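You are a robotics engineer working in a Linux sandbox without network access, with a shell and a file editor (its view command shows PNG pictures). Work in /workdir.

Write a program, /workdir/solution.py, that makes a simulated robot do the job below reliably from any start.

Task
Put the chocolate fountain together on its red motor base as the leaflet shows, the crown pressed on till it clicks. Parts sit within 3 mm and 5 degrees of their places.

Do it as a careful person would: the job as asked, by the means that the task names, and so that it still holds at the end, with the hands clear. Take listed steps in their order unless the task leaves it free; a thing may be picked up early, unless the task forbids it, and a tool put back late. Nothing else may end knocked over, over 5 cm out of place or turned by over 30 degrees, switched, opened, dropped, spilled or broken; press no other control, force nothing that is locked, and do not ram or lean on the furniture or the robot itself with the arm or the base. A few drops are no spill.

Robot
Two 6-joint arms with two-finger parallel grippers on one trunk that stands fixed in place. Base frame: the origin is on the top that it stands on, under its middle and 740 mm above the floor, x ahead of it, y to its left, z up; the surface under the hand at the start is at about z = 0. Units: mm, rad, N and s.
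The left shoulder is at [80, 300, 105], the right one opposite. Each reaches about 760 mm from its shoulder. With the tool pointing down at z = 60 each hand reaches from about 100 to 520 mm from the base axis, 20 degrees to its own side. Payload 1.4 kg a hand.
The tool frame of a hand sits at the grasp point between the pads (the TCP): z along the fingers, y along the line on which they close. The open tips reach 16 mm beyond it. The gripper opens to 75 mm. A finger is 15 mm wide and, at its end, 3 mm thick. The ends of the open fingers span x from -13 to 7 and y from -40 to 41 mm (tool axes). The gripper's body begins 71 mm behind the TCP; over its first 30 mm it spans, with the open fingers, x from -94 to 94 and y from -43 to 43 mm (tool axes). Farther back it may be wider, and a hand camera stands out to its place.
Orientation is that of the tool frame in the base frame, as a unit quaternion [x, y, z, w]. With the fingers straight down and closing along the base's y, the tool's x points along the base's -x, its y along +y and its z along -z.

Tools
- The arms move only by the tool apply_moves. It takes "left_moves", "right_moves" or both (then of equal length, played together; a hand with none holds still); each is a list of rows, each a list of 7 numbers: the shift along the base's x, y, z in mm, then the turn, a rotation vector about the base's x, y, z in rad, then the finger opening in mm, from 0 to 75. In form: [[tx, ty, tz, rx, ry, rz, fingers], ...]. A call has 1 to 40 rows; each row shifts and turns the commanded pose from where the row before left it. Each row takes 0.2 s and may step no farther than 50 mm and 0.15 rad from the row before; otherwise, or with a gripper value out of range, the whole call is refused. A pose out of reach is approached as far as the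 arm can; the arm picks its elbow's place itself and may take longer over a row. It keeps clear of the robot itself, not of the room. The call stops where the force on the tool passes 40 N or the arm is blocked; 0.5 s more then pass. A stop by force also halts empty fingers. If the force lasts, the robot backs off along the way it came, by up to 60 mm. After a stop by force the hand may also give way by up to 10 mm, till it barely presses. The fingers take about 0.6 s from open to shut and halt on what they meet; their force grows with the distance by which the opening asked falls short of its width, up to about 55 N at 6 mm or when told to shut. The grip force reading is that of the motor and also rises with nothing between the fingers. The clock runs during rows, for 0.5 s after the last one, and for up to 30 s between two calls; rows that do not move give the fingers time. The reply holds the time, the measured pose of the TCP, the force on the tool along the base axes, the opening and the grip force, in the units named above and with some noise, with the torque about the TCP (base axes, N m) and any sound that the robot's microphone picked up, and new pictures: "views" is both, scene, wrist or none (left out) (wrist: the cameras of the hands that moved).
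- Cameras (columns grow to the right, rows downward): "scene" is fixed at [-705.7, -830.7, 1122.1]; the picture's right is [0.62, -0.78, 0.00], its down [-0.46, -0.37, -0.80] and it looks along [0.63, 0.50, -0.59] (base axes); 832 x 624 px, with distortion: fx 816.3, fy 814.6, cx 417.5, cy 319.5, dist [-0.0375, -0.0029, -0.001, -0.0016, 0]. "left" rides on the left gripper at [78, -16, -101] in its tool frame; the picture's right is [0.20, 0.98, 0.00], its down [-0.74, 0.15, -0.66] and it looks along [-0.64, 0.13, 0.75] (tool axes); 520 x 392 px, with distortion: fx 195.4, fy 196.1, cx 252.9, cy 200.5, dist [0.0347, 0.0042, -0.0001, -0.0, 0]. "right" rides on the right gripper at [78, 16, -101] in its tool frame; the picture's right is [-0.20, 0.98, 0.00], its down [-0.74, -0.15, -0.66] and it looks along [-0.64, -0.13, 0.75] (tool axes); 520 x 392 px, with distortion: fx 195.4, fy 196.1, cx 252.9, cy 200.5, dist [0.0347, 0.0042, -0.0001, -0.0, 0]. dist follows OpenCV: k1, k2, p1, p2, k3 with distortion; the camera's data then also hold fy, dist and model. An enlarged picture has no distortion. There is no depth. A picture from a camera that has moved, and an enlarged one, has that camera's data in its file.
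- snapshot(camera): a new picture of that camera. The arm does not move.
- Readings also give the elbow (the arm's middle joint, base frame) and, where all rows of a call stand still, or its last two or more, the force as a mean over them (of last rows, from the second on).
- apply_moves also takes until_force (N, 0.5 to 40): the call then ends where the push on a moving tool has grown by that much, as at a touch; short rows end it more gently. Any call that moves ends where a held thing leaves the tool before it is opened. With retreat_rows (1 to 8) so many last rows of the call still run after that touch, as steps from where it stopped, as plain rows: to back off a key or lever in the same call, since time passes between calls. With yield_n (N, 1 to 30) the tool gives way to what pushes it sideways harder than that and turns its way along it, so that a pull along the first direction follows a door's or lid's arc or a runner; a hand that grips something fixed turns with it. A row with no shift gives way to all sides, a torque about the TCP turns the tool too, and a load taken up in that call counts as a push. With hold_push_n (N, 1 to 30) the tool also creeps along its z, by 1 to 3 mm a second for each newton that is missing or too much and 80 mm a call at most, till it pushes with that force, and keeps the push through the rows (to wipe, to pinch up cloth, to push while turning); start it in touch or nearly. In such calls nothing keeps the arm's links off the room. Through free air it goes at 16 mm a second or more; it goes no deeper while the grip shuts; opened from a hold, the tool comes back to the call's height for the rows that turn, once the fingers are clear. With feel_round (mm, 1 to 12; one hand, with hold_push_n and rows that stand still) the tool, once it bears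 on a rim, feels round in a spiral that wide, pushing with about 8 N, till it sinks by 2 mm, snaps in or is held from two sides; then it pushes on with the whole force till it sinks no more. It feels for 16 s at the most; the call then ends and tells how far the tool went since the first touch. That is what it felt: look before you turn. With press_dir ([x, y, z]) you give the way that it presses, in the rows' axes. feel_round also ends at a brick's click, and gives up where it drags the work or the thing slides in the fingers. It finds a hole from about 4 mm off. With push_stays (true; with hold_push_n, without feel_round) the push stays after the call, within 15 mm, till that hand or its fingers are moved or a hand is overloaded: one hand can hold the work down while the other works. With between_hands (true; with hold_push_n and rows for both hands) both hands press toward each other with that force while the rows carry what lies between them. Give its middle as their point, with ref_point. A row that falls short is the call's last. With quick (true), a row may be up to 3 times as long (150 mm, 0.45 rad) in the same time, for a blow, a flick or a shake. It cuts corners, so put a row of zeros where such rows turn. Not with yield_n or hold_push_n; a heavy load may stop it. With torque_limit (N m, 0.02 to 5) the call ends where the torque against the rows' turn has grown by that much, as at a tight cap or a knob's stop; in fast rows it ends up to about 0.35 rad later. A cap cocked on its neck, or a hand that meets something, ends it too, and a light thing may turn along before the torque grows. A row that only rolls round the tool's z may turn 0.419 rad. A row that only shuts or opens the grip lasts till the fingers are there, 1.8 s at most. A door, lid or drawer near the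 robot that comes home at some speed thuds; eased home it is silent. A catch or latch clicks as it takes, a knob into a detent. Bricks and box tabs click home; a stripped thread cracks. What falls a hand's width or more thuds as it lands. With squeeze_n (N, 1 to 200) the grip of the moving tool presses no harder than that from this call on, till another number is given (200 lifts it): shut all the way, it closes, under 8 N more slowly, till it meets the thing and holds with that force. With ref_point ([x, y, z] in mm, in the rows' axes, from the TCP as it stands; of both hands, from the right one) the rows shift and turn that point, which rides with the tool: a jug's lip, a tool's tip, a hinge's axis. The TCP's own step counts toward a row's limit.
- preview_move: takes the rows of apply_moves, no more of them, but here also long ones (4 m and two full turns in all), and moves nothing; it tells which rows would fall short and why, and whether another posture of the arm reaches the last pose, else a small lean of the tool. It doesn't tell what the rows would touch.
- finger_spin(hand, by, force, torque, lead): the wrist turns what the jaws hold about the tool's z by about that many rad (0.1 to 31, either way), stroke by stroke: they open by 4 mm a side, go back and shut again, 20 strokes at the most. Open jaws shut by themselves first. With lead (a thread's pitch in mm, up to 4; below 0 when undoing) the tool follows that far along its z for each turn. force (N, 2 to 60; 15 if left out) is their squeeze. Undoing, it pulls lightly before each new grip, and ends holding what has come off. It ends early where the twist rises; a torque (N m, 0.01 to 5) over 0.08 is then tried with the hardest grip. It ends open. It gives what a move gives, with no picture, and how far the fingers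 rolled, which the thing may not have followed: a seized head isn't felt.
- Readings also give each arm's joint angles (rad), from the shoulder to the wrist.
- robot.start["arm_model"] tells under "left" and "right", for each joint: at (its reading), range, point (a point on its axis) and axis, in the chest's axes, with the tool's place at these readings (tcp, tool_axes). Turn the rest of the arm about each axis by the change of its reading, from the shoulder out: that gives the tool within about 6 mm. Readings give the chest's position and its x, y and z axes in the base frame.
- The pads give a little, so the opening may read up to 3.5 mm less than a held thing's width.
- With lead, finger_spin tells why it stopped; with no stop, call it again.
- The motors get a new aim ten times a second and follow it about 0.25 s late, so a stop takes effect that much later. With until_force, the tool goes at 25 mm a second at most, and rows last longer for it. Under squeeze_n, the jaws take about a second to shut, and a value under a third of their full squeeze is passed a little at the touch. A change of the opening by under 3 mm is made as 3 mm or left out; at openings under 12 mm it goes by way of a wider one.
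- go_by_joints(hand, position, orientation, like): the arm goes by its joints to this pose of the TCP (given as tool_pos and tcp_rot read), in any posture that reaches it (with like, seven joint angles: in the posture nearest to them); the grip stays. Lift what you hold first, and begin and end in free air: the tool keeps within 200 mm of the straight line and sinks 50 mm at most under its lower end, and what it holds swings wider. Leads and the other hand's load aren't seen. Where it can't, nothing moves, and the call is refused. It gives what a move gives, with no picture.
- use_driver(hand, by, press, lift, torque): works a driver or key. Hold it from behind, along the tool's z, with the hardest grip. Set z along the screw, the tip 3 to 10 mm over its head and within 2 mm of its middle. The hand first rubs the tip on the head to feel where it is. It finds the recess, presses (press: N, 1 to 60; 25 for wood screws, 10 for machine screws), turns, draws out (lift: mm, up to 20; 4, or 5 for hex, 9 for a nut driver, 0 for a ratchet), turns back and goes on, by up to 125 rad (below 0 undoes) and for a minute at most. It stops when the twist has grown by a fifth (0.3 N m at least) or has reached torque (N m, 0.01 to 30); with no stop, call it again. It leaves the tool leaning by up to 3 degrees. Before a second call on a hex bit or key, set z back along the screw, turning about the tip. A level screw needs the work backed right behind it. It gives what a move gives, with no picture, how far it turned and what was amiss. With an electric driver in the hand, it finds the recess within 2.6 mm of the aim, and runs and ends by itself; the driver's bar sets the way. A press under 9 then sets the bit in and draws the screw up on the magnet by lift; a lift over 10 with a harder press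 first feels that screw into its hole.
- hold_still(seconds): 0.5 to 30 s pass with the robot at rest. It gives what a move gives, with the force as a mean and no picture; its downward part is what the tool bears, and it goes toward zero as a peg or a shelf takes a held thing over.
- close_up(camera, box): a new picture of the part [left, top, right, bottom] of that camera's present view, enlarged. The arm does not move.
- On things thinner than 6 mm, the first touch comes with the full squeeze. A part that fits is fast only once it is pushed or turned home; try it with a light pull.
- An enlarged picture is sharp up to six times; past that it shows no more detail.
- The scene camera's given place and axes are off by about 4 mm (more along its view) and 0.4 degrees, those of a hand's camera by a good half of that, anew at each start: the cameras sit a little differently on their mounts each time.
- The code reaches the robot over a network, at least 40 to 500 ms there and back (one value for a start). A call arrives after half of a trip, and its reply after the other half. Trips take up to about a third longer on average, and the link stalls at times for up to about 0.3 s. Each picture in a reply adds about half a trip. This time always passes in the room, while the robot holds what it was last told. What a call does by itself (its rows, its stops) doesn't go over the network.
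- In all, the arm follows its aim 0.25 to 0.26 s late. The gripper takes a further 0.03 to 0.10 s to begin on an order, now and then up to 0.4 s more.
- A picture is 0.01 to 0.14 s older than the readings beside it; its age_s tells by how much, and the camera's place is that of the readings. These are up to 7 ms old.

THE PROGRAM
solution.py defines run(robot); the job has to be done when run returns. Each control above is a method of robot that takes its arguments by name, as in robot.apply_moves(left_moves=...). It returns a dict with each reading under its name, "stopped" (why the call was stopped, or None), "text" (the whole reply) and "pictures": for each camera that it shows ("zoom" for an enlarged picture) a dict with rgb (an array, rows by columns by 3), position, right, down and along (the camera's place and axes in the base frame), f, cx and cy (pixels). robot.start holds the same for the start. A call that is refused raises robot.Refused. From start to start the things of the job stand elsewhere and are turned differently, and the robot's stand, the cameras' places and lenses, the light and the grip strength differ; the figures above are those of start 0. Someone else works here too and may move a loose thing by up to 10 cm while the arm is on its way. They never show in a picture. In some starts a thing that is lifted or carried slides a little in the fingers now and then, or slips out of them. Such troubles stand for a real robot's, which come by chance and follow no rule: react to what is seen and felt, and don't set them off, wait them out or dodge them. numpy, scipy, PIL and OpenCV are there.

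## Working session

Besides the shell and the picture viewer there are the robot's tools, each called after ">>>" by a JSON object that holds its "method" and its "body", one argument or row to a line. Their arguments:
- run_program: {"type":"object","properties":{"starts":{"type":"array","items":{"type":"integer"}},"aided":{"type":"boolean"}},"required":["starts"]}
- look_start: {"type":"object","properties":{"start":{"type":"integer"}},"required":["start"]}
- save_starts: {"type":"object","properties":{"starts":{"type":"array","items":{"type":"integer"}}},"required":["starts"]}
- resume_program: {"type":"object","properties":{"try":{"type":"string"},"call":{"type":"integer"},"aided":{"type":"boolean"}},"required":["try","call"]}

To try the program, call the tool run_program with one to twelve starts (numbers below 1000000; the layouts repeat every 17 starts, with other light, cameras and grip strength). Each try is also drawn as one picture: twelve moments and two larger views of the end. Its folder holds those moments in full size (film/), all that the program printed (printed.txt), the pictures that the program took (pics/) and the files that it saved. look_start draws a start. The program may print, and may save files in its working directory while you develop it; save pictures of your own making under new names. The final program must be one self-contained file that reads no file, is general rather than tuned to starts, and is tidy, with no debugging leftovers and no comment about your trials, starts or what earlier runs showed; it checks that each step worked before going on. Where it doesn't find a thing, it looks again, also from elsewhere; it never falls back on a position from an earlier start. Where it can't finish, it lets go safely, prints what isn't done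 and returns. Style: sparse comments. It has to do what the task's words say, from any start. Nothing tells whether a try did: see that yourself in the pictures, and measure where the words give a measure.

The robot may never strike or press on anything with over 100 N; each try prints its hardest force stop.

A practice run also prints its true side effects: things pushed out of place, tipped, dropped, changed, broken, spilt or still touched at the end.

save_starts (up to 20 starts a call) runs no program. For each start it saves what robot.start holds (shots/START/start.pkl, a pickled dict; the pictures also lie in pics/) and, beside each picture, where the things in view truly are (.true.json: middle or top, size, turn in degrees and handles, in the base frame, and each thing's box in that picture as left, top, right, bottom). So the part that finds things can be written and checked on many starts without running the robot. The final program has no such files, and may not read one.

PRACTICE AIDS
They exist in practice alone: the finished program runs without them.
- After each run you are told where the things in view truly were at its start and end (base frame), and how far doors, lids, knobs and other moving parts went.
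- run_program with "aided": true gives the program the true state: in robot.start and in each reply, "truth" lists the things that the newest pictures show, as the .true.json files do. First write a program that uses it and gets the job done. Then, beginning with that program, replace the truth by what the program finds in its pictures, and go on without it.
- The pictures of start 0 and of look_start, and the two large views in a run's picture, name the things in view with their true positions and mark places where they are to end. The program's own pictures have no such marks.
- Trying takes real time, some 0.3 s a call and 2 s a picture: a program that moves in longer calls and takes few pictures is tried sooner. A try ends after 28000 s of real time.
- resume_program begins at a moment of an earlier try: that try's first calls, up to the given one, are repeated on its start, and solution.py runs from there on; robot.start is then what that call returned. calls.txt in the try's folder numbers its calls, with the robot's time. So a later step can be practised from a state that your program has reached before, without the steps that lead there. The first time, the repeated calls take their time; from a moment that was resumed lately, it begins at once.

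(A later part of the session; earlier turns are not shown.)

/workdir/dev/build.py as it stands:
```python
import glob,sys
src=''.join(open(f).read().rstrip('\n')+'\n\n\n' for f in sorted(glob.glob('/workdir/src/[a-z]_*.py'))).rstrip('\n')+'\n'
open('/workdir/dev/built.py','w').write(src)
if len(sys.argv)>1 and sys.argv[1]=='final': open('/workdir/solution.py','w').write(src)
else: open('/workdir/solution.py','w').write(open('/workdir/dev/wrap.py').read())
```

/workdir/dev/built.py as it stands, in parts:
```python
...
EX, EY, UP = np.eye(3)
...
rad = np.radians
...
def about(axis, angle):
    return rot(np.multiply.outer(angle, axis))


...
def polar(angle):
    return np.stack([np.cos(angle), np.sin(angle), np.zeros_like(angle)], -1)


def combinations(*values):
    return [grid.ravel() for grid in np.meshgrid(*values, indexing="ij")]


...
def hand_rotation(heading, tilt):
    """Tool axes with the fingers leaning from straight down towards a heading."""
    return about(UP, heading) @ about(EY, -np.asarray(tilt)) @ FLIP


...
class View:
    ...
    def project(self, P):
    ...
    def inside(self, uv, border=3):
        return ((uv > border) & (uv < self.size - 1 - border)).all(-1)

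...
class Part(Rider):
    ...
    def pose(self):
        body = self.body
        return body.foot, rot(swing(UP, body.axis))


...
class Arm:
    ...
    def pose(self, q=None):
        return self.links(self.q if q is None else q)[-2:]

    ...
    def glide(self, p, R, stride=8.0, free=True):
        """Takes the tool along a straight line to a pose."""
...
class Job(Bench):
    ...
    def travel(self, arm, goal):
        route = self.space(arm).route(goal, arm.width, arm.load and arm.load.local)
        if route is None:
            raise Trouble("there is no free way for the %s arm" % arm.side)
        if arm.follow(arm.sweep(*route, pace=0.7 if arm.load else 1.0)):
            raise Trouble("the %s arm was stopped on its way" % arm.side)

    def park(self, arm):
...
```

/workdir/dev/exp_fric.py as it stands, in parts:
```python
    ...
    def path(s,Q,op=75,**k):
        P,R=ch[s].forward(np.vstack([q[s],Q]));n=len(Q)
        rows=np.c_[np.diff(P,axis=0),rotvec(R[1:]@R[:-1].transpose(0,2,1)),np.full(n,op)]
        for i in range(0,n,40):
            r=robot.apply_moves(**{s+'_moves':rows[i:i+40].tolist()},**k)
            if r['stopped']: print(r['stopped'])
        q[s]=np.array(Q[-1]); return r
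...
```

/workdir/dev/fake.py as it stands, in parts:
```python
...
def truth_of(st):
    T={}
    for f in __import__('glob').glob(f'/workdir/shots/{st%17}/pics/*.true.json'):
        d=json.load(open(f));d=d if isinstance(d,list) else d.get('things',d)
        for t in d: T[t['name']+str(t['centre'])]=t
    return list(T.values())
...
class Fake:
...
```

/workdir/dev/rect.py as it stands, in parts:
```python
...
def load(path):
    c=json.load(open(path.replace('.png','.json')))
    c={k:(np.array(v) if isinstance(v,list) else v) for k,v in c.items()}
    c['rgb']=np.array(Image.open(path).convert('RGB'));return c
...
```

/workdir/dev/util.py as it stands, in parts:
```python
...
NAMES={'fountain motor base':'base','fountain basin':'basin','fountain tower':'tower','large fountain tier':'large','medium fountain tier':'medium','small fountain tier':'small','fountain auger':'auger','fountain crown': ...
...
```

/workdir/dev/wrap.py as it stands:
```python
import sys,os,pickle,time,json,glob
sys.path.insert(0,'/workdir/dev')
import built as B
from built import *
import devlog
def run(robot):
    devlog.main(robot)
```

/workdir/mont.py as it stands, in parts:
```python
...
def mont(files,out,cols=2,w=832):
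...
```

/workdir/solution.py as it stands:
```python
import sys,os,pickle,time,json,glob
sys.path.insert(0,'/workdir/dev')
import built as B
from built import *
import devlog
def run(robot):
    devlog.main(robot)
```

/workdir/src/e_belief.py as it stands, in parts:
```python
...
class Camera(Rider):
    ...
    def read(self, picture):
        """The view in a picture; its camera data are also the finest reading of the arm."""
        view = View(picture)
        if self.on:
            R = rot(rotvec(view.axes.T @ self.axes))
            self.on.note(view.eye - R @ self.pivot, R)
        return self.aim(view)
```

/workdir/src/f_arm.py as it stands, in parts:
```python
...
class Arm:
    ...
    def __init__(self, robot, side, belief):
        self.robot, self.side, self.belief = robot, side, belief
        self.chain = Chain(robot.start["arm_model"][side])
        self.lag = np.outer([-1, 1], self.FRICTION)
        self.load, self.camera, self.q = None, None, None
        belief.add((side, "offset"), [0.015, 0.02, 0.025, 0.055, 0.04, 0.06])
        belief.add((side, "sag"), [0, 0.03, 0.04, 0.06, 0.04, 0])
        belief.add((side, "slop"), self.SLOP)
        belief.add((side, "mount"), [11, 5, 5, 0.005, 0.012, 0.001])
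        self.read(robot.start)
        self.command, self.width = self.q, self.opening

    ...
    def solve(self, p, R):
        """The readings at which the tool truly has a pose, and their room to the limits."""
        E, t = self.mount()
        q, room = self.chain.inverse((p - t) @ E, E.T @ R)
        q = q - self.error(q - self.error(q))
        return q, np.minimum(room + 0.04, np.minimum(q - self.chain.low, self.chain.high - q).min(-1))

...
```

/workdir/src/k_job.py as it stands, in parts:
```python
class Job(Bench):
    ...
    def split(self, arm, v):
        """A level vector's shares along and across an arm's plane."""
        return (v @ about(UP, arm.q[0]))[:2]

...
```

View /workdir/start0/pics/000_scene.png

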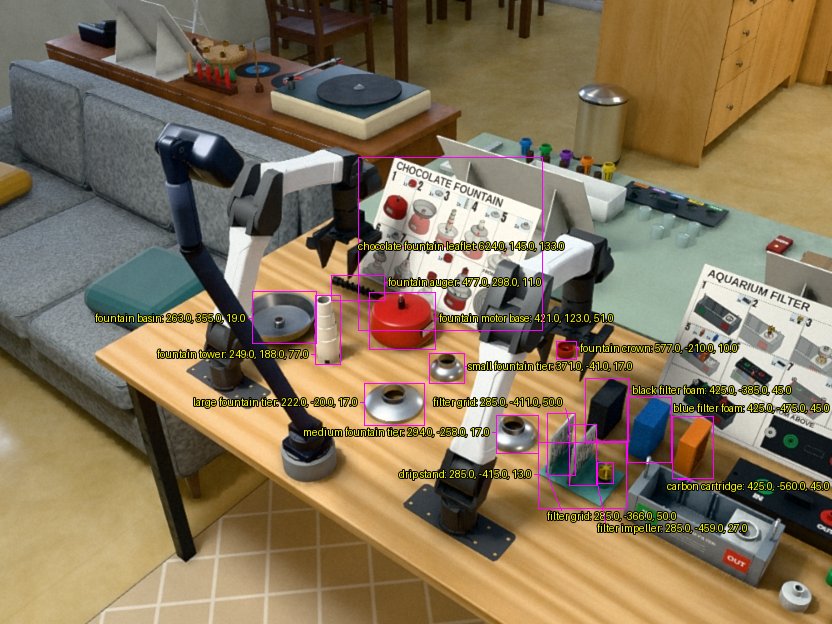

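```bash
cd /workdir && cat dev/fake.py dev/dry.py dev/util.py dev/load.py mont.py; python - <<'E'
import sys;sys.path.insert(0,'dev')
import pickle,json,glob,numpy as np
for s in range(17):
    T={}
    for f in glob.glob(f'shots/{s}/pics/*.true.json'):
        d=json.load(open(f))
        d=d if isinstance(d,list) else d.get('things',d)
        for t in d: T[t['name']]=t
    st=pickle.load(open(f'shots/{s}/start.pkl','rb'))
    print(s,' '.join('%s(%.0f,%.0f)'%([w for w in n.split() if w not in('fountain','motor','chocolate')][0][:4],*t['centre'][:2]) for n,t in sorted(T.items()) if 'fountain' in n),'cam',np.round(st['pictures']['scene']['position']))
E
```

```text
from util import *
def clutter_from_truth(T):
    out=[]
    for t in T:
        if t['name'] in NAMES: continue
        c=np.array(t['centre']);s=np.array(t['size'])
        g=np.array(combinations(*[np.linspace(-v/2,v/2,int(v/12)+2) for v in s])).T
        if 'leaflet' in t['name']: g=g[g[:,1]+s[1]/2>=(g[:,2]+s[2]/2)*.55]
        out.append(g@about(UP,rad(t['yaw'])).T+c)
    return np.vstack(out)
def truth_of(st):
    T={}
    for f in __import__('glob').glob(f'/workdir/shots/{st%17}/pics/*.true.json'):
        d=json.load(open(f));d=d if isinstance(d,list) else d.get('things',d)
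        for t in d: T[t['name']+str(t['centre'])]=t
    return list(T.values())
def init_truth(job,T):
    for n,b in truth_bodies(T).items():
        if n=='basin': b.foot[2]=.9
        job.parts[n].put(b,G['Part'].LYING if n=='auger' else G['Part'].STANDING,1.5)
    job.clutter=clutter_from_truth(T)
class Fake:
    def __init__(s,st): s.start=pickle.load(open(f'/workdir/shots/{st}/start.pkl','rb'))
def nofollow(self,path,free=True): self.q=path[-1];self.command=self.q
if __name__=='__main__':
  Arm.follow=nofollow
  for st in range(17):
    job=Job(Fake(st));init_truth(job,truth_of(st));t0=time.time();out=[]
    try:
      for a in job.arms: job.park(a)
    except Trouble as e: out.append(str(e))
    for n,step in STEPS.items():
        part=job.parts[n]
        if not part.guess: out.append(n+':?');continue
        pl=job.plan(part)
        if pl:
            arm,tilt=pl;m1=job.best_grasp(arm,part.body,tilt,job.space(arm,[part]))[0];m2,R,line=job.best_placing(arm,held(n,tilt),job.space(arm,[part],job.stack[0].body.foot))
            out.append('%s:%s%d(%.1f,%.1f)'%(n,arm.side[0],np.degrees(tilt)+.5,m1,m2))
        else: out.append(n+':NONE')
        part.put(Body(n,job.parts[step.support].body.at(step.seat)),Part.STACKED,1)
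    print(st,' '.join(out),'%.0fs'%(time.time()-t0))
from fake import *
import traceback
def fingers(self,width,**k):
    self.width=width;self.opening=width or self.job.taking
Arm.follow=nofollow;Arm.fingers=fingers
Bench.look=lambda self,cam,*parts:[True]*len(parts)
_take=Job.take
def take(self,arm,part,tilt):
    self.taking=STEPS[part.name].width-1;self.out.append('%s:%s%d'%(part.name,arm.side[0],np.degrees(tilt)+.5));_take(self,arm,part,tilt)
Job.take=take
_watch=Job.watch
def watch(self,w,p,t):
    c=_watch(self,w,p,t);self.out[-1]+='/%d'%norm(c[0].aim().eye-t) if c else '/-';return c
Job.watch=watch
def make(st):
    job=Job(Fake(st));init_truth(job,truth_of(st));job.out=[]
    if not job.parts['crown'].guess: job.parts['crown'].put(Body('crown',[400,-290,0]),Part.STANDING,1)
    if not job.parts['medium'].guess: job.parts['medium'].put(Body('medium',[198,-225,0]),Part.STANDING,1)
    for a in job.arms: a.job=job
    return job
if __name__=='__main__':
  for st in [int(a) for a in sys.argv[1:]] or range(17):
    job=make(st);t0=time.time()
    try:
        for a in job.arms: job.park(a)
        for n in STEPS: job.install(job.parts[n])
    except Exception as e:
        job.out.append(repr(e)+' '+'>'.join(f.name for f in traceback.extract_tb(e.__traceback__)[1:]))
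    print(st,' '.join(job.out),'%.0fs'%(time.time()-t0))
import sys,pickle,json,time
sys.path.insert(0,'/workdir');sys.path.insert(0,'/workdir/dev')
from load import lib
from mont import mont
G=lib()
globals().update({k:v for k,v in G.items() if k[:2]!='__'})
from PIL import Image
np.set_printoptions(precision=2,suppress=True,linewidth=170)
NAMES={'fountain motor base':'base','fountain basin':'basin','fountain tower':'tower','large fountain tier':'large','medium fountain tier':'medium','small fountain tier':'small','fountain auger':'auger','fountain crown':'crown'}
def truth_bodies(T):
    out={}
    for t in T:
        if t['name'] in NAMES:
            n=NAMES[t['name']];c=np.array(t['centre'])
            if n=='auger' and t['tilt']>80:
                y=rad(t['yaw']);a=np.array([np.sin(y),-np.cos(y),0]);out[n]=Body(n,c-80*a,a)
            else: out[n]=Body(n,[c[0],c[1],t['foot_top_z'][0]])
    return out
def pose(r,s): return np.array(r[s+'_tool_pos']),Rotation.from_quat(r[s+'_tcp_rot']).as_matrix()
def draw(view,bodies,others=(),z=2,im=None,col=(0,255,0),pitch=3.):
    if im is None: im=cv2.resize(view.rgb,None,fx=z,fy=z,interpolation=cv2.INTER_CUBIC)
    L=Outline(view,bodies,others,np.zeros(3),pitch)
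    for u in L.uv: cv2.circle(im,tuple(np.rint(((u+.5)*z-.5)*16).astype(int)),14,col,-1,cv2.LINE_AA,4)
    return im
import glob,os
def lib(pattern='[a-y]_*.py'):
    g={'__name__':'lib'}
    for f in sorted(glob.glob('/workdir/src/'+pattern)):
        exec(compile(open(f).read(),f,'exec'),g)
    return g
import sys, numpy as np
from PIL import Image, ImageDraw
def mont(files,out,cols=2,w=832):
    ims=[Image.open(f).convert('RGB') if isinstance(f,str) else Image.fromarray(f) for f in files]
    h=int(w*ims[0].height/ims[0].width)
    rows=(len(ims)+cols-1)//cols
    M=Image.new('RGB',(cols*w,rows*h))
    for i,im in enumerate(ims):
        im=im.resize((w,h),Image.LANCZOS)
        if isinstance(files[i],str): ImageDraw.Draw(im).text((4,4),files[i].split('/')[-1],fill=(255,0,255))
        M.paste(im,((i%cols)*w,(i//cols)*h))
    M.save(out)
if __name__=='__main__':
    mont(sys.argv[4:],sys.argv[1],int(sys.argv[2]),int(sys.argv[3]))
0 leaf(624,145) auge(477,298) basi(263,355) crow(577,-210) base(421,123) towe(249,188) larg(222,-20) medi(294,-258) smal(371,-41) cam [-706. -831. 1122.]
1 auge(387,683) basi(188,643) crow(464,252) base(306,423) towe(466,373) larg(359,217) medi(90,121) smal(338,84) cam [ -722. -1028.  1118.]
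2 leaf(628,273) auge(454,460) basi(218,485) crow(332,-148) base(387,240) towe(334,63) larg(198,61) medi(218,-104) smal(440,49) cam [-222. -347.  826.]
3 leaf(622,50) auge(441,290) basi(227,270) crow(408,-361) base(211,12) towe(413,-91) larg(159,-162) medi(291,-350) smal(507,-297) cam [ -89.   69. 1054.]
4 leaf(596,136) auge(457,321) basi(326,415) crow(396,-87) base(275,188) towe(434,88) larg(239,-90) medi(281,-264) smal(510,-248) cam [-393. -607. 1007.]
5 leaf(633,261) auge(464,394) basi(306,479) crow(477,146) base(297,206) towe(422,65) larg(234,14) medi(200,-166) smal(487,-64) cam [-556. -625.  874.]
6 leaf(633,257) auge(489,395) basi(296,444) crow(287,15) base(320,220) towe(456,123) larg(106,137) medi(213,-97) smal(453,-23) cam [ -16. -419.  892.]
7 leaf(618,-23) auge(455,131) basi(220,108) crow(467,-135) base(320,-100) towe(302,-410) larg(377,-266) medi(216,-299) smal(561,-336) cam [-130.  364.  841.]
8 leaf(632,166) auge(448,413) basi(278,442) crow(390,-187) base(379,229) towe(206,162) larg(181,22) medi(129,-151) smal(359,-43) cam [-685. -902. 1195.]
9 leaf(567,121) auge(413,319) basi(249,360) crow(372,-308) base(289,127) towe(121,86) larg(140,-55) medi(198,-225) smal(348,-170) cam [-107. -450.  904.]
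10 leaf(636,291) auge(392,364) basi(243,477) crow(438,-179) base(209,227) towe(175,-124) larg(428,160) medi(292,-92) smal(478,-29) cam [ -54. -105. 1410.]
11 leaf(633,234) auge(374,497) basi(157,478) crow(407,190) base(229,237) towe(417,96) larg(249,49) medi(436,-14) smal(561,-205) cam [  -8.  243. 1080.]
12 leaf(635,175) auge(459,350) basi(215,364) crow(430,-42) base(320,123) towe(393,-181) larg(157,29) medi(92,-132) smal(327,-91) cam [-155. -355.  961.]
13 leaf(533,-55) auge(393,111) basi(221,128) crow(291,-469) base(327,-187) towe(202,-37) larg(60,-134) medi(219,-345) smal(398,-359) cam [-250.  433.  763.]
14 leaf(625,193) auge(360,516) basi(196,520) crow(502,-72) base(239,235) towe(455,302) larg(182,18) medi(431,54) smal(384,-72) cam [-262. 1707.  610.]
15 leaf(631,95) auge(482,209) basi(277,362) base(328,142) towe(442,3) larg(154,-14) medi(251,-170) smal(462,-131) cam [  21. -393.  891.]
16 leaf(580,-129) auge(362,125) basi(168,133) crow(242,-422) base(231,-104) towe(370,-102) larg(196,-287) medi(436,-472) smal(349,-258) cam [-228.  784.  942.]
```

```bash
cd /workdir && python - <<'E'
from mont import mont
import pickle
ims=[pickle.load(open(f'shots/{s}/start.pkl','rb'))['pictures']['scene']['rgb'] for s in range(17)]
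mont(ims[:9],'pics/a.png',3,640)
mont(ims[9:],'pics/b.png',3,640)
E
```

```text
(no output)
```

View /workdir/pics/a.png

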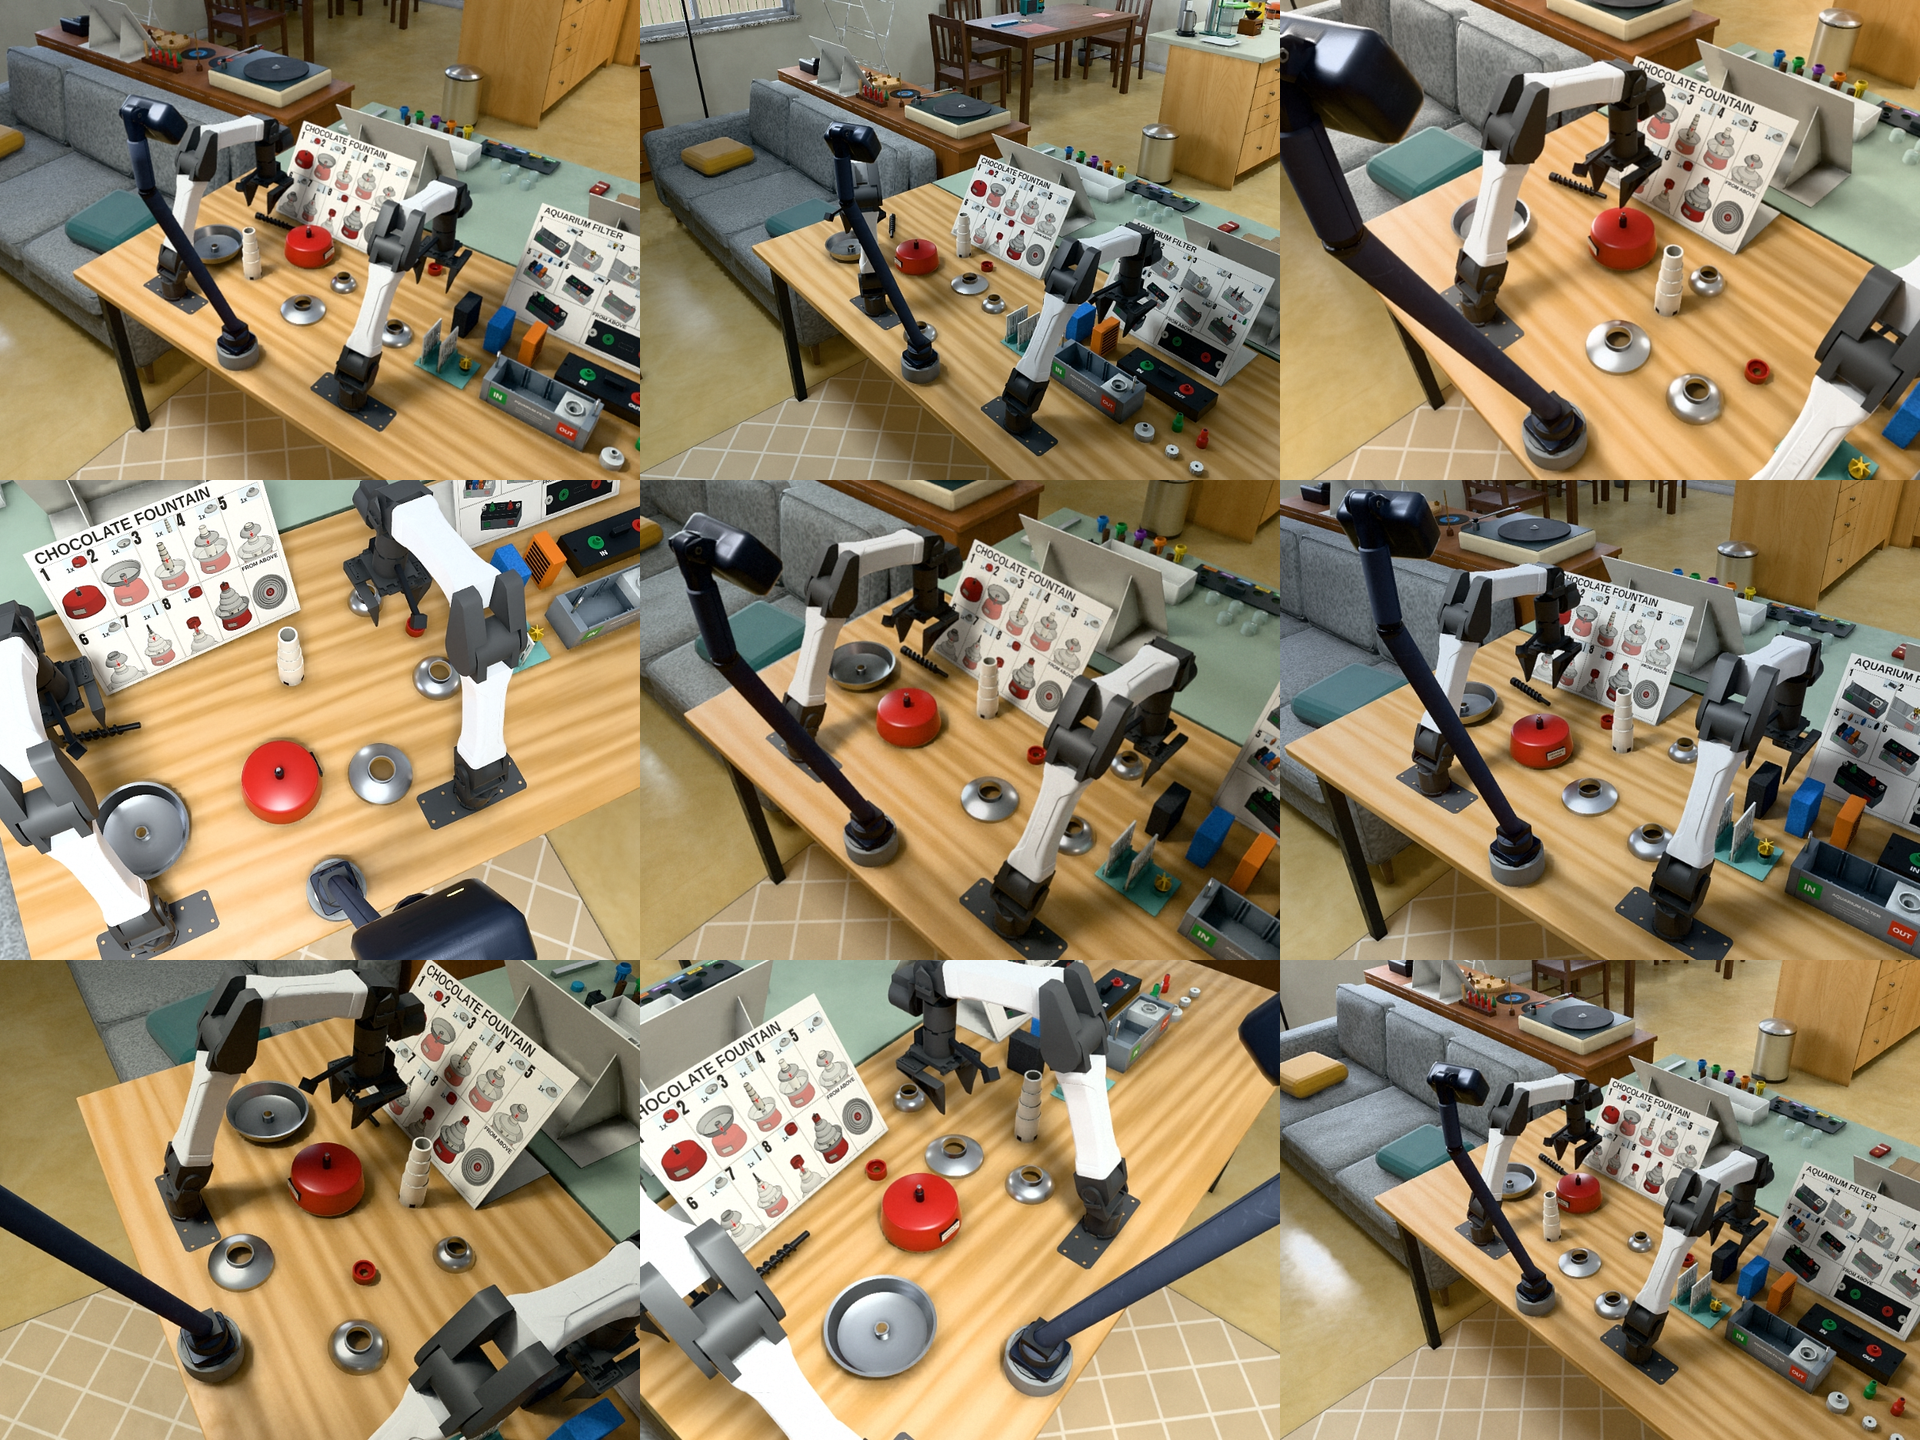

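View /workdir/pics/b.png

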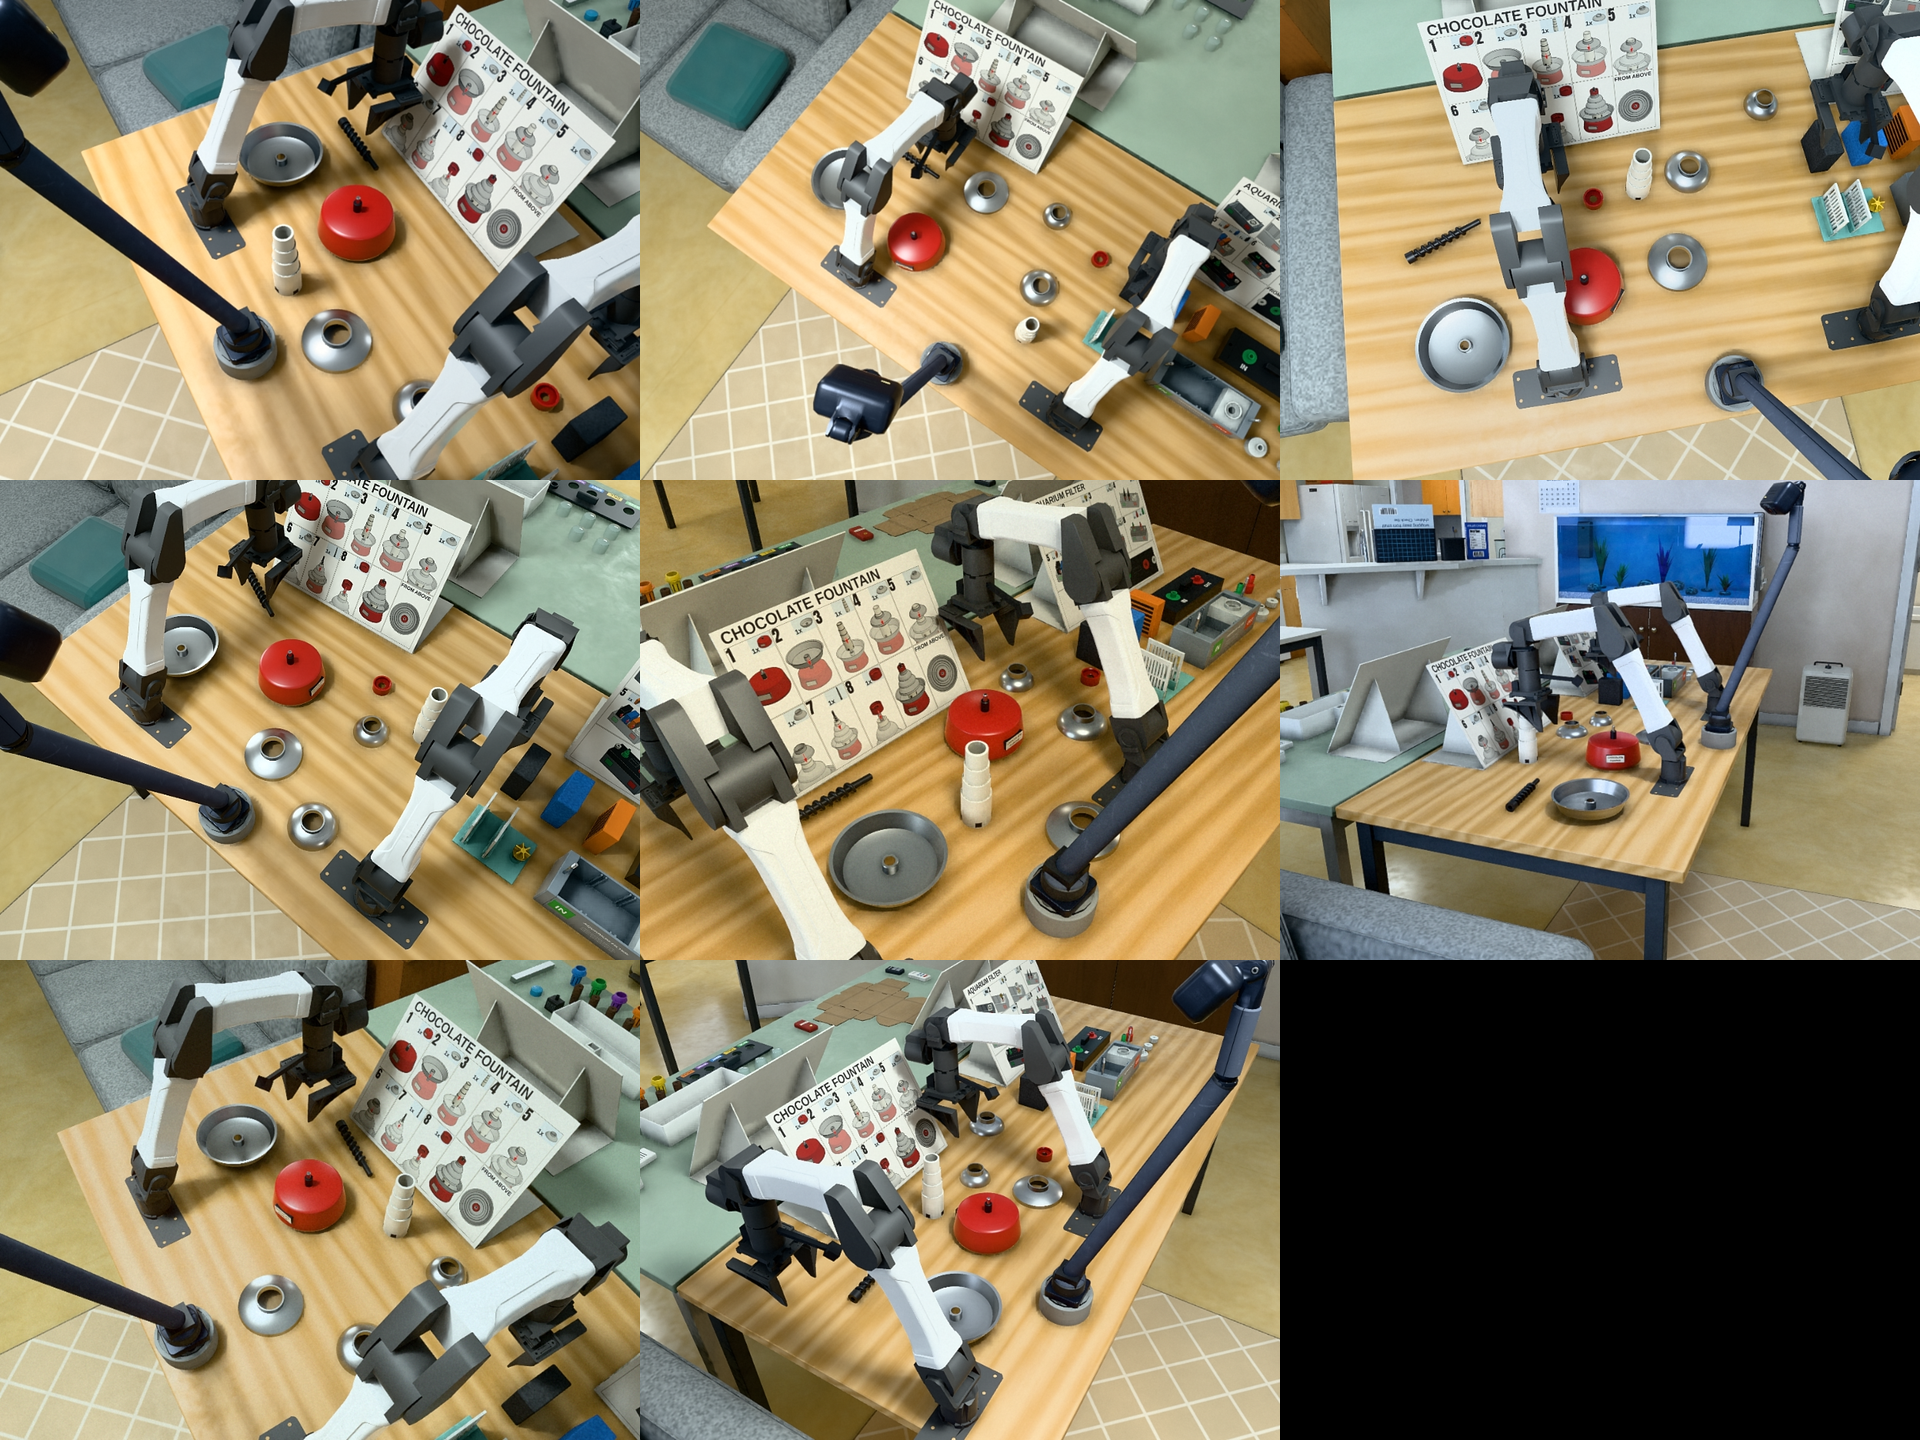

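```bash
cd /workdir && python - <<'E'
import sys;sys.path.insert(0,'dev')
from fake import *
for s in range(17):
    st=Fake(s).start
    print(s,st['left_tool_pos'],st['right_tool_pos'],[ (t['name'][:9],np.round(t['centre']),np.round(t['size']),round(t['yaw'])) for t in truth_of(s) if 'leaflet' in t['name']])
job=Job(Fake(0));a=job.arms[0]
for z in (230,260,290):
  for out in (150,200,250,300):
    print(z,out,[round(float(a.solve(a.chain.foot+out*EX+z*UP,hand_rotation(0.,t))[1]),2) for t in (0.1,.2,.3,.4,.5,.65)])
print([ (t['name'],t['size']) for t in truth_of(0) if t['name'] not in NAMES])
E
```

```text
0 [397.0, 294.3, 117.3] [398.7, -293.8, 120.5] [('chocolate', array([624., 145., 133.]), array([420., 193., 265.]), -91)]
1 [160.6, 538.4, 119.7] [398.6, -295.1, 121.1] [('aquarium ', array([ 631., -340.,  133.]), array([420., 193., 265.]), -90)]
2 [397.0, 294.6, 115.2] [399.8, -295.2, 119.9] [('chocolate', array([628., 273., 133.]), array([420., 193., 265.]), -87)]
3 [398.1, 294.2, 117.2] [396.1, -295.3, 122.7] [('chocolate', array([622.,  50., 133.]), array([420., 193., 265.]), -86)]
4 [397.8, 294.6, 116.0] [397.1, -294.8, 120.9] [('chocolate', array([596., 136., 133.]), array([420., 193., 265.]), -94)]
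5 [399.2, 293.8, 115.5] [398.3, -294.8, 120.7] [('chocolate', array([633., 261., 133.]), array([420., 193., 265.]), -90)]
6 [396.6, 295.2, 116.0] [398.9, -295.1, 120.6] [('chocolate', array([633., 257., 133.]), array([420., 193., 265.]), -88)]
7 [398.4, 294.7, 117.6] [396.9, -294.1, 128.6] [('chocolate', array([618., -23., 133.]), array([420., 193., 265.]), -87)]
8 [397.3, 294.4, 114.3] [399.5, -294.4, 119.2] [('chocolate', array([632., 166., 133.]), array([420., 193., 265.]), -89)]
9 [397.5, 295.2, 115.1] [398.1, -295.0, 119.8] [('chocolate', array([567., 121., 133.]), array([420., 193., 265.]), -92), ('aquarium ', array([ 581., -640.,  133.]), array([420., 193., 265.]), -90)]
10 [391.9, 296.3, 112.0] [399.0, -294.9, 127.4] [('chocolate', array([636., 291., 133.]), array([420., 193., 265.]), -89)]
11 [398.7, 295.0, 116.3] [398.3, -294.6, 120.1] [('chocolate', array([633., 234., 133.]), array([420., 193., 265.]), -89)]
12 [397.8, 294.2, 115.5] [397.9, -294.7, 120.1] [('chocolate', array([635., 175., 133.]), array([420., 193., 265.]), -87)]
13 [397.7, 294.8, 115.0] [398.6, -294.7, 120.1] [('chocolate', array([533., -55., 133.]), array([420., 193., 265.]), -90)]
14 [399.1, 294.4, 110.5] [400.6, -294.4, 119.7] [('chocolate', array([625., 193., 133.]), array([420., 193., 265.]), -90)]
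15 [397.2, 294.3, 115.6] [398.3, -294.8, 121.1] [('chocolate', array([631.,  95., 133.]), array([420., 193., 265.]), -88)]
16 [397.2, 294.4, 115.1] [399.2, -294.3, 119.7] [('chocolate', array([ 580., -129.,  133.]), array([420., 193., 265.]), -92)]
230 150 [-0.17, -0.1, -0.04, 0.03, 0.1, 0.16]
230 200 [-0.13, -0.05, 0.04, 0.12, 0.21, 0.34]
230 250 [-0.13, -0.03, 0.08, 0.18, 0.28, 0.43]
230 300 [-0.17, -0.04, 0.08, 0.2, 0.32, 0.5]
260 150 [-0.29, -0.22, -0.15, -0.07, 0.0, 0.12]
260 200 [-0.26, -0.17, -0.08, 0.01, 0.1, 0.24]
260 250 [-0.27, -0.16, -0.05, 0.05, 0.16, 0.32]
260 300 [-0.35, -0.2, -0.07, 0.07, 0.19, 0.38]
290 150 [-0.42, -0.34, -0.27, -0.19, -0.1, 0.03]
290 200 [-0.41, -0.31, -0.22, -0.12, -0.02, 0.13]
290 250 [-0.45, -0.32, -0.2, -0.08, 0.03, 0.21]
290 300 [-0.66, -0.44, -0.25, -0.09, 0.05, 0.26]
[('black filter foam', [39.0, 79.0, 90.0]), ('filter grid', [4.0, 80.0, 90.0]), ('filter grid', [4.0, 80.0, 90.0]), ('drip stand', [130.0, 96.0, 26.0]), ('blue filter foam', [39.0, 79.0, 90.0]), ('filter impeller', [29.0, 29.0, 43.0]), ('chocolate fountain leaflet', [420.0, 193.0, 265.0]), ('carbon cartridge', [31.0, 79.0, 90.0])]
```

```bash
cd /workdir && cat > dev/exp_survey.py <<'E'
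from built import *
import pickle
def main(robot,C):
    job=Job(robot);out={'start':robot.start,'shots':[]}
    x,y=combinations(np.arange(-60,700,15.),np.arange(-800,800,15.))
    job.clutter=np.c_[x,y,np.clip(165+(x-480)*1.8,165,290)][np.hypot(x-20,np.abs(y)-300)>110]
    for arm in job.arms:
        p,R=arm.pose()
        arm.glide(p+60*UP,about(np.cross(UP,polar(arm.q[0])),-0.25)@R)
    for arm in job.arms: job.park(arm)
    def snap(n):
        out['shots'].append((n,[a.q.copy() for a in job.arms],robot.snapshot(camera=n)))
    snap('scene')
    for arm in job.arms:
        s=np.sign(arm.chain.foot[1])
        for yaw in s*rad([25,-20,-65]):
            job.travel(arm,arm.solve(arm.chain.foot+240*polar(yaw)+240*UP,hand_rotation(yaw,.45))[0])
            snap(arm.side)
        snap('scene')
        job.park(arm)
    pickle.dump(out,open('survey.pkl','wb'))
E
echo '{"raw":"exp_survey"}' > dev/cfg.json; python dev/build.py
```

```text
(no output)
```

>>> {"method": "run_program", "body": {
  "starts": [14,13],
  "aided": true
}}

```text
start 14: the program ran to its end; ended at 43 s after 21 calls; force stops 0; side effects: none; picture: runs/032_start14/film.png
truly, at the start (base frame, mm): fountain motor base middle [239.0, 235.0, 51.0], turned -157.0 degrees; fountain basin middle [196.0, 520.0, 19.0], turned -5.0 degrees; fountain tower middle [455.0, 302.0, 77.0], turned -162.0 degrees; large fountain tier middle [182.0, 18.0, 17.0], turned -27.0 degrees; medium fountain tier middle [431.0, 54.0, 17.0], turned -161.0 degrees; small fountain tier middle [384.0, -72.0, 17.0], turned -80.0 degrees; fountain auger middle [360.0, 516.0, 11.0], turned 3.0 degrees; fountain crown middle [502.0, -72.0, 10.0], turned -101.0 degrees; black filter foam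 middle [425.0, -285.0, 45.0], turned -90.0 degrees; blue filter foam middle [425.0, -375.0, 45.0], turned -90.0 degrees; filter grid middle [285.0, -311.0, 50.0], turned -90.0 degrees; filter grid middle [285.0, -266.0, 50.0], turned -90.0 degrees; filter impeller middle [285.0, -359.0, 27.0], turned -90.0 degrees; drip stand middle [285.0, -315.0, 13.0], turned -90.0 degrees; carbon cartridge middle [425.0, -460.0, 45.0], turned -90.0 degrees; chocolate fountain leaflet middle [625.0, 193.0, 133.0], turned -90.0 degrees
truly, at the end (base frame, mm): fountain motor base middle [239.0, 235.0, 51.0], turned -157.0 degrees; fountain basin middle [196.0, 520.0, 19.0], turned -5.0 degrees; fountain tower middle [455.0, 302.0, 77.0], turned -162.0 degrees; large fountain tier middle [182.0, 18.0, 17.0], turned -27.0 degrees; medium fountain tier middle [431.0, 54.0, 17.0], turned -161.0 degrees; small fountain tier middle [384.0, -72.0, 17.0], turned -80.0 degrees; fountain auger middle [360.0, 516.0, 11.0], turned 3.0 degrees; fountain crown middle [502.0, -72.0, 10.0], turned -101.0 degrees; filter grid middle [285.0, -311.0, 50.0], turned -90.0 degrees; filter case middle [285.0, -540.0, 60.0], turned -90.0 degrees; carbon cartridge middle [425.0, -460.0, 45.0], turned -90.0 degrees; filter grid middle [285.0, -266.0, 50.0], turned -90.0 degrees; blue filter foam middle [425.0, -375.0, 45.0], turned -90.0 degrees; drip stand middle [285.0, -315.0, 13.0], turned -90.0 degrees; black filter foam middle [425.0, -285.0, 45.0], turned -90.0 degrees; filter lid middle [425.0, -655.0, 28.0], turned -90.0 degrees

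start 13: the program crashed; ended at 0 s after 1 calls; force stops 0; side effects: none; picture: runs/032_start13/film.png
truly, at the start (base frame, mm): fountain motor base middle [327.0, -187.0, 51.0], turned -89.0 degrees; fountain basin middle [221.0, 128.0, 19.0], turned 169.0 degrees; fountain tower middle [202.0, -37.0, 77.0], turned 54.0 degrees; large fountain tier middle [60.0, -134.0, 17.0], turned -8.0 degrees; medium fountain tier middle [219.0, -345.0, 17.0], turned -177.0 degrees; small fountain tier middle [398.0, -359.0, 17.0], turned -19.0 degrees; fountain auger middle [393.0, 111.0, 11.0], turned -4.0 degrees; fountain crown middle [291.0, -469.0, 10.0], turned -148.0 degrees; black filter foam middle [325.0, -535.0, 45.0], turned -90.0 degrees; chocolate fountain leaflet middle [533.0, -55.0, 133.0], turned -90.0 degrees; filter grid middle [185.0, -516.0, 50.0], turned -90.0 degrees; blue filter foam middle [325.0, -625.0, 45.0], turned -90.0 degrees; filter grid middle [185.0, -561.0, 50.0], turned -90.0 degrees; drip stand middle [185.0, -565.0, 13.0], turned -90.0 degrees; filter impeller middle [185.0, -609.0, 27.0], turned -90.0 degrees; carbon cartridge middle [325.0, -710.0, 45.0], turned -90.0 degrees
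truly, at the end (base frame, mm): fountain motor base middle [327.0, -187.0, 51.0], turned -89.0 degrees; fountain basin middle [221.0, 128.0, 19.0], turned 169.0 degrees; fountain tower middle [202.0, -37.0, 77.0], turned 54.0 degrees; large fountain tier middle [60.0, -134.0, 17.0], turned -8.0 degrees; medium fountain tier middle [219.0, -345.0, 17.0], turned -177.0 degrees; small fountain tier middle [398.0, -359.0, 17.0], turned -19.0 degrees; fountain auger middle [393.0, 111.0, 11.0], turned -4.0 degrees; fountain crown middle [291.0, -469.0, 10.0], turned -148.0 degrees; black filter foam middle [325.0, -535.0, 45.0], turned -90.0 degrees; chocolate fountain leaflet middle [533.0, -55.0, 133.0], turned -90.0 degrees; filter grid middle [185.0, -516.0, 50.0], turned -90.0 degrees; blue filter foam middle [325.0, -625.0, 45.0], turned -90.0 degrees; filter grid middle [185.0, -561.0, 50.0], turned -90.0 degrees; drip stand middle [185.0, -565.0, 13.0], turned -90.0 degrees; filter impeller middle [185.0, -609.0, 27.0], turned -90.0 degrees; carbon cartridge middle [325.0, -710.0, 45.0], turned -90.0 degrees
Traceback (most recent call last):
  File "solution.py", line 7, in run
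    devlog.main(robot)
    ~~~~~~~~~~~^^^^^^^
  File "/workdir/dev/devlog.py", line 61, in main
    if CFG.get('raw'): return __import__(CFG['raw']).main(robot,CFG)
                              ~~~~~~~~~~~~~~~~~~~~~~~~~~~^^^^^^^^^^^
  File "/workdir/dev/exp_survey.py", line 9, in main
    arm.glide(p+60*UP,about(np.cross(UP,polar(arm.q[0])),-0.25)@R)
    ~~~~~~~~~^^^^^^^^^^^^^^^^^^^^^^^^^^^^^^^^^^^^^^^^^^^^^^^^^^^^^
  File "/workdir/dev/built.py", line 716, in glide
    return self.follow(path, free)
           ~~~~~~~~~~~^^^^^^^^^^^^
  File "/workdir/dev/built.py", line 690, in follow
    stopped = self.play(path + self.lag[0] * (1 - up) + self.lag[1] * up)
  File "/workdir/dev/built.py", line 677, in play
    reply = self.robot.apply_moves(**{self.side + "_moves": self.rows(batch).tolist()}, **options)
  File "/workdir/dev/devlog.py", line 15, in g
    s.n+=1;r=f(**kw)
             ~^^^^^^
Refused: 75.1 is not a number from 0 to 75
```

```bash
cd /workdir && sed -i 's/self.command, self.width = self.q, self.opening/self.command, self.width = self.q, 75/' src/f_arm.py && python dev/build.py && python - <<'E'
from mont import mont
import pickle
d=pickle.load(open('runs/032_start14/survey.pkl','rb'))
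mont([r['pictures'][n]['rgb'] for n,q,r in d['shots']],'pics/a.png',3,560)
E
```

```text
(no output)
```

View /workdir/pics/a.png

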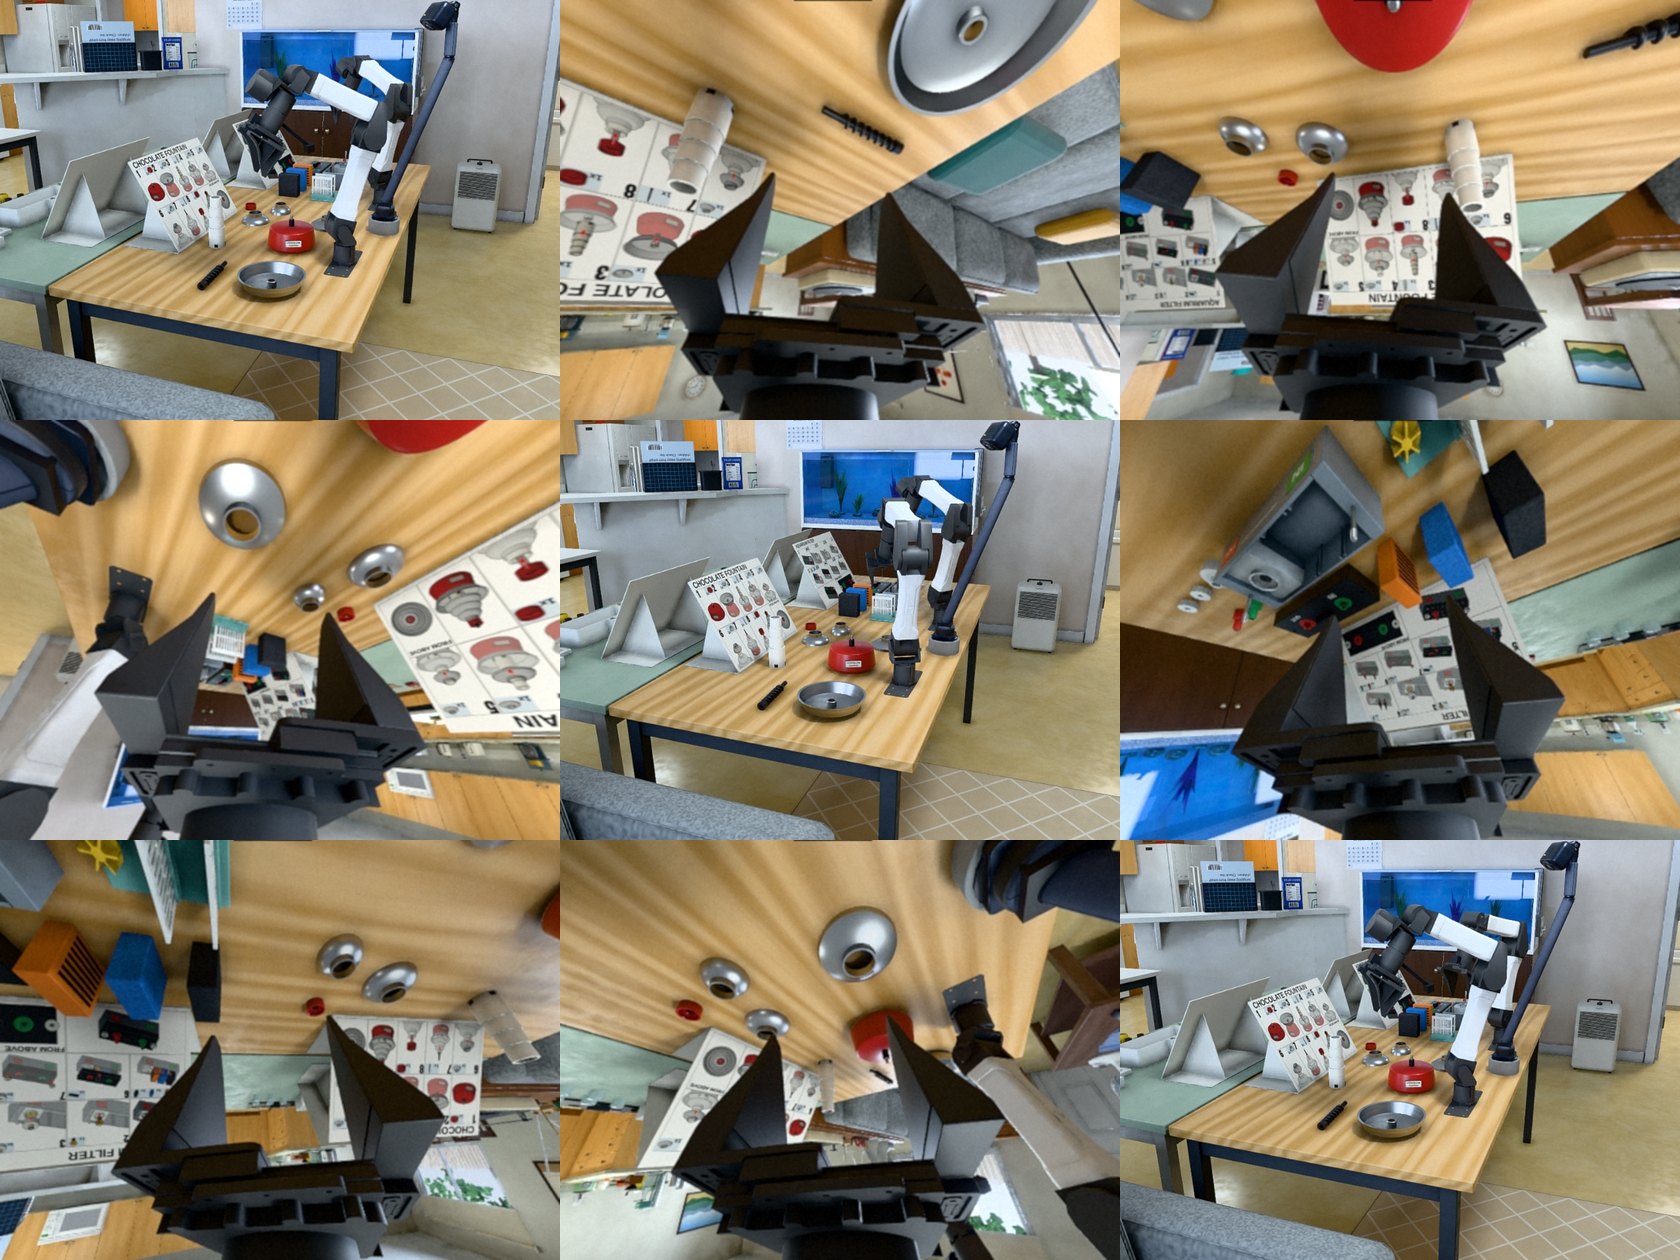

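```bash
cd /workdir && python - <<'E'
s=open('dev/exp_survey.py').read()
s=s.replace("""    snap('scene')
    for arm""","""    snap('scene')
    lens=job.scene.aim();x,y,z=combinations(np.linspace(0,600,13),np.linspace(-520,720,25),[0,120]);uv=lens.project(np.c_[x,y,z]);uv=uv[lens.inside(uv,0)]
    low,high=uv.min(0),uv.max(0);half=np.clip(((high-low+8)/lens.size).max(),1/6,1)*lens.size/2;c=np.clip((low+high)/2,half,lens.size-half)
    out['zoom']=robot.close_up(camera='scene',box=[int(round(v)) for v in (*(c-half),*(c+half))])
    for arm""").replace("        snap('scene')\n        job.park","        job.park")
open('dev/exp_survey.py','w').write(s)
E
```

```text
(no output)
```

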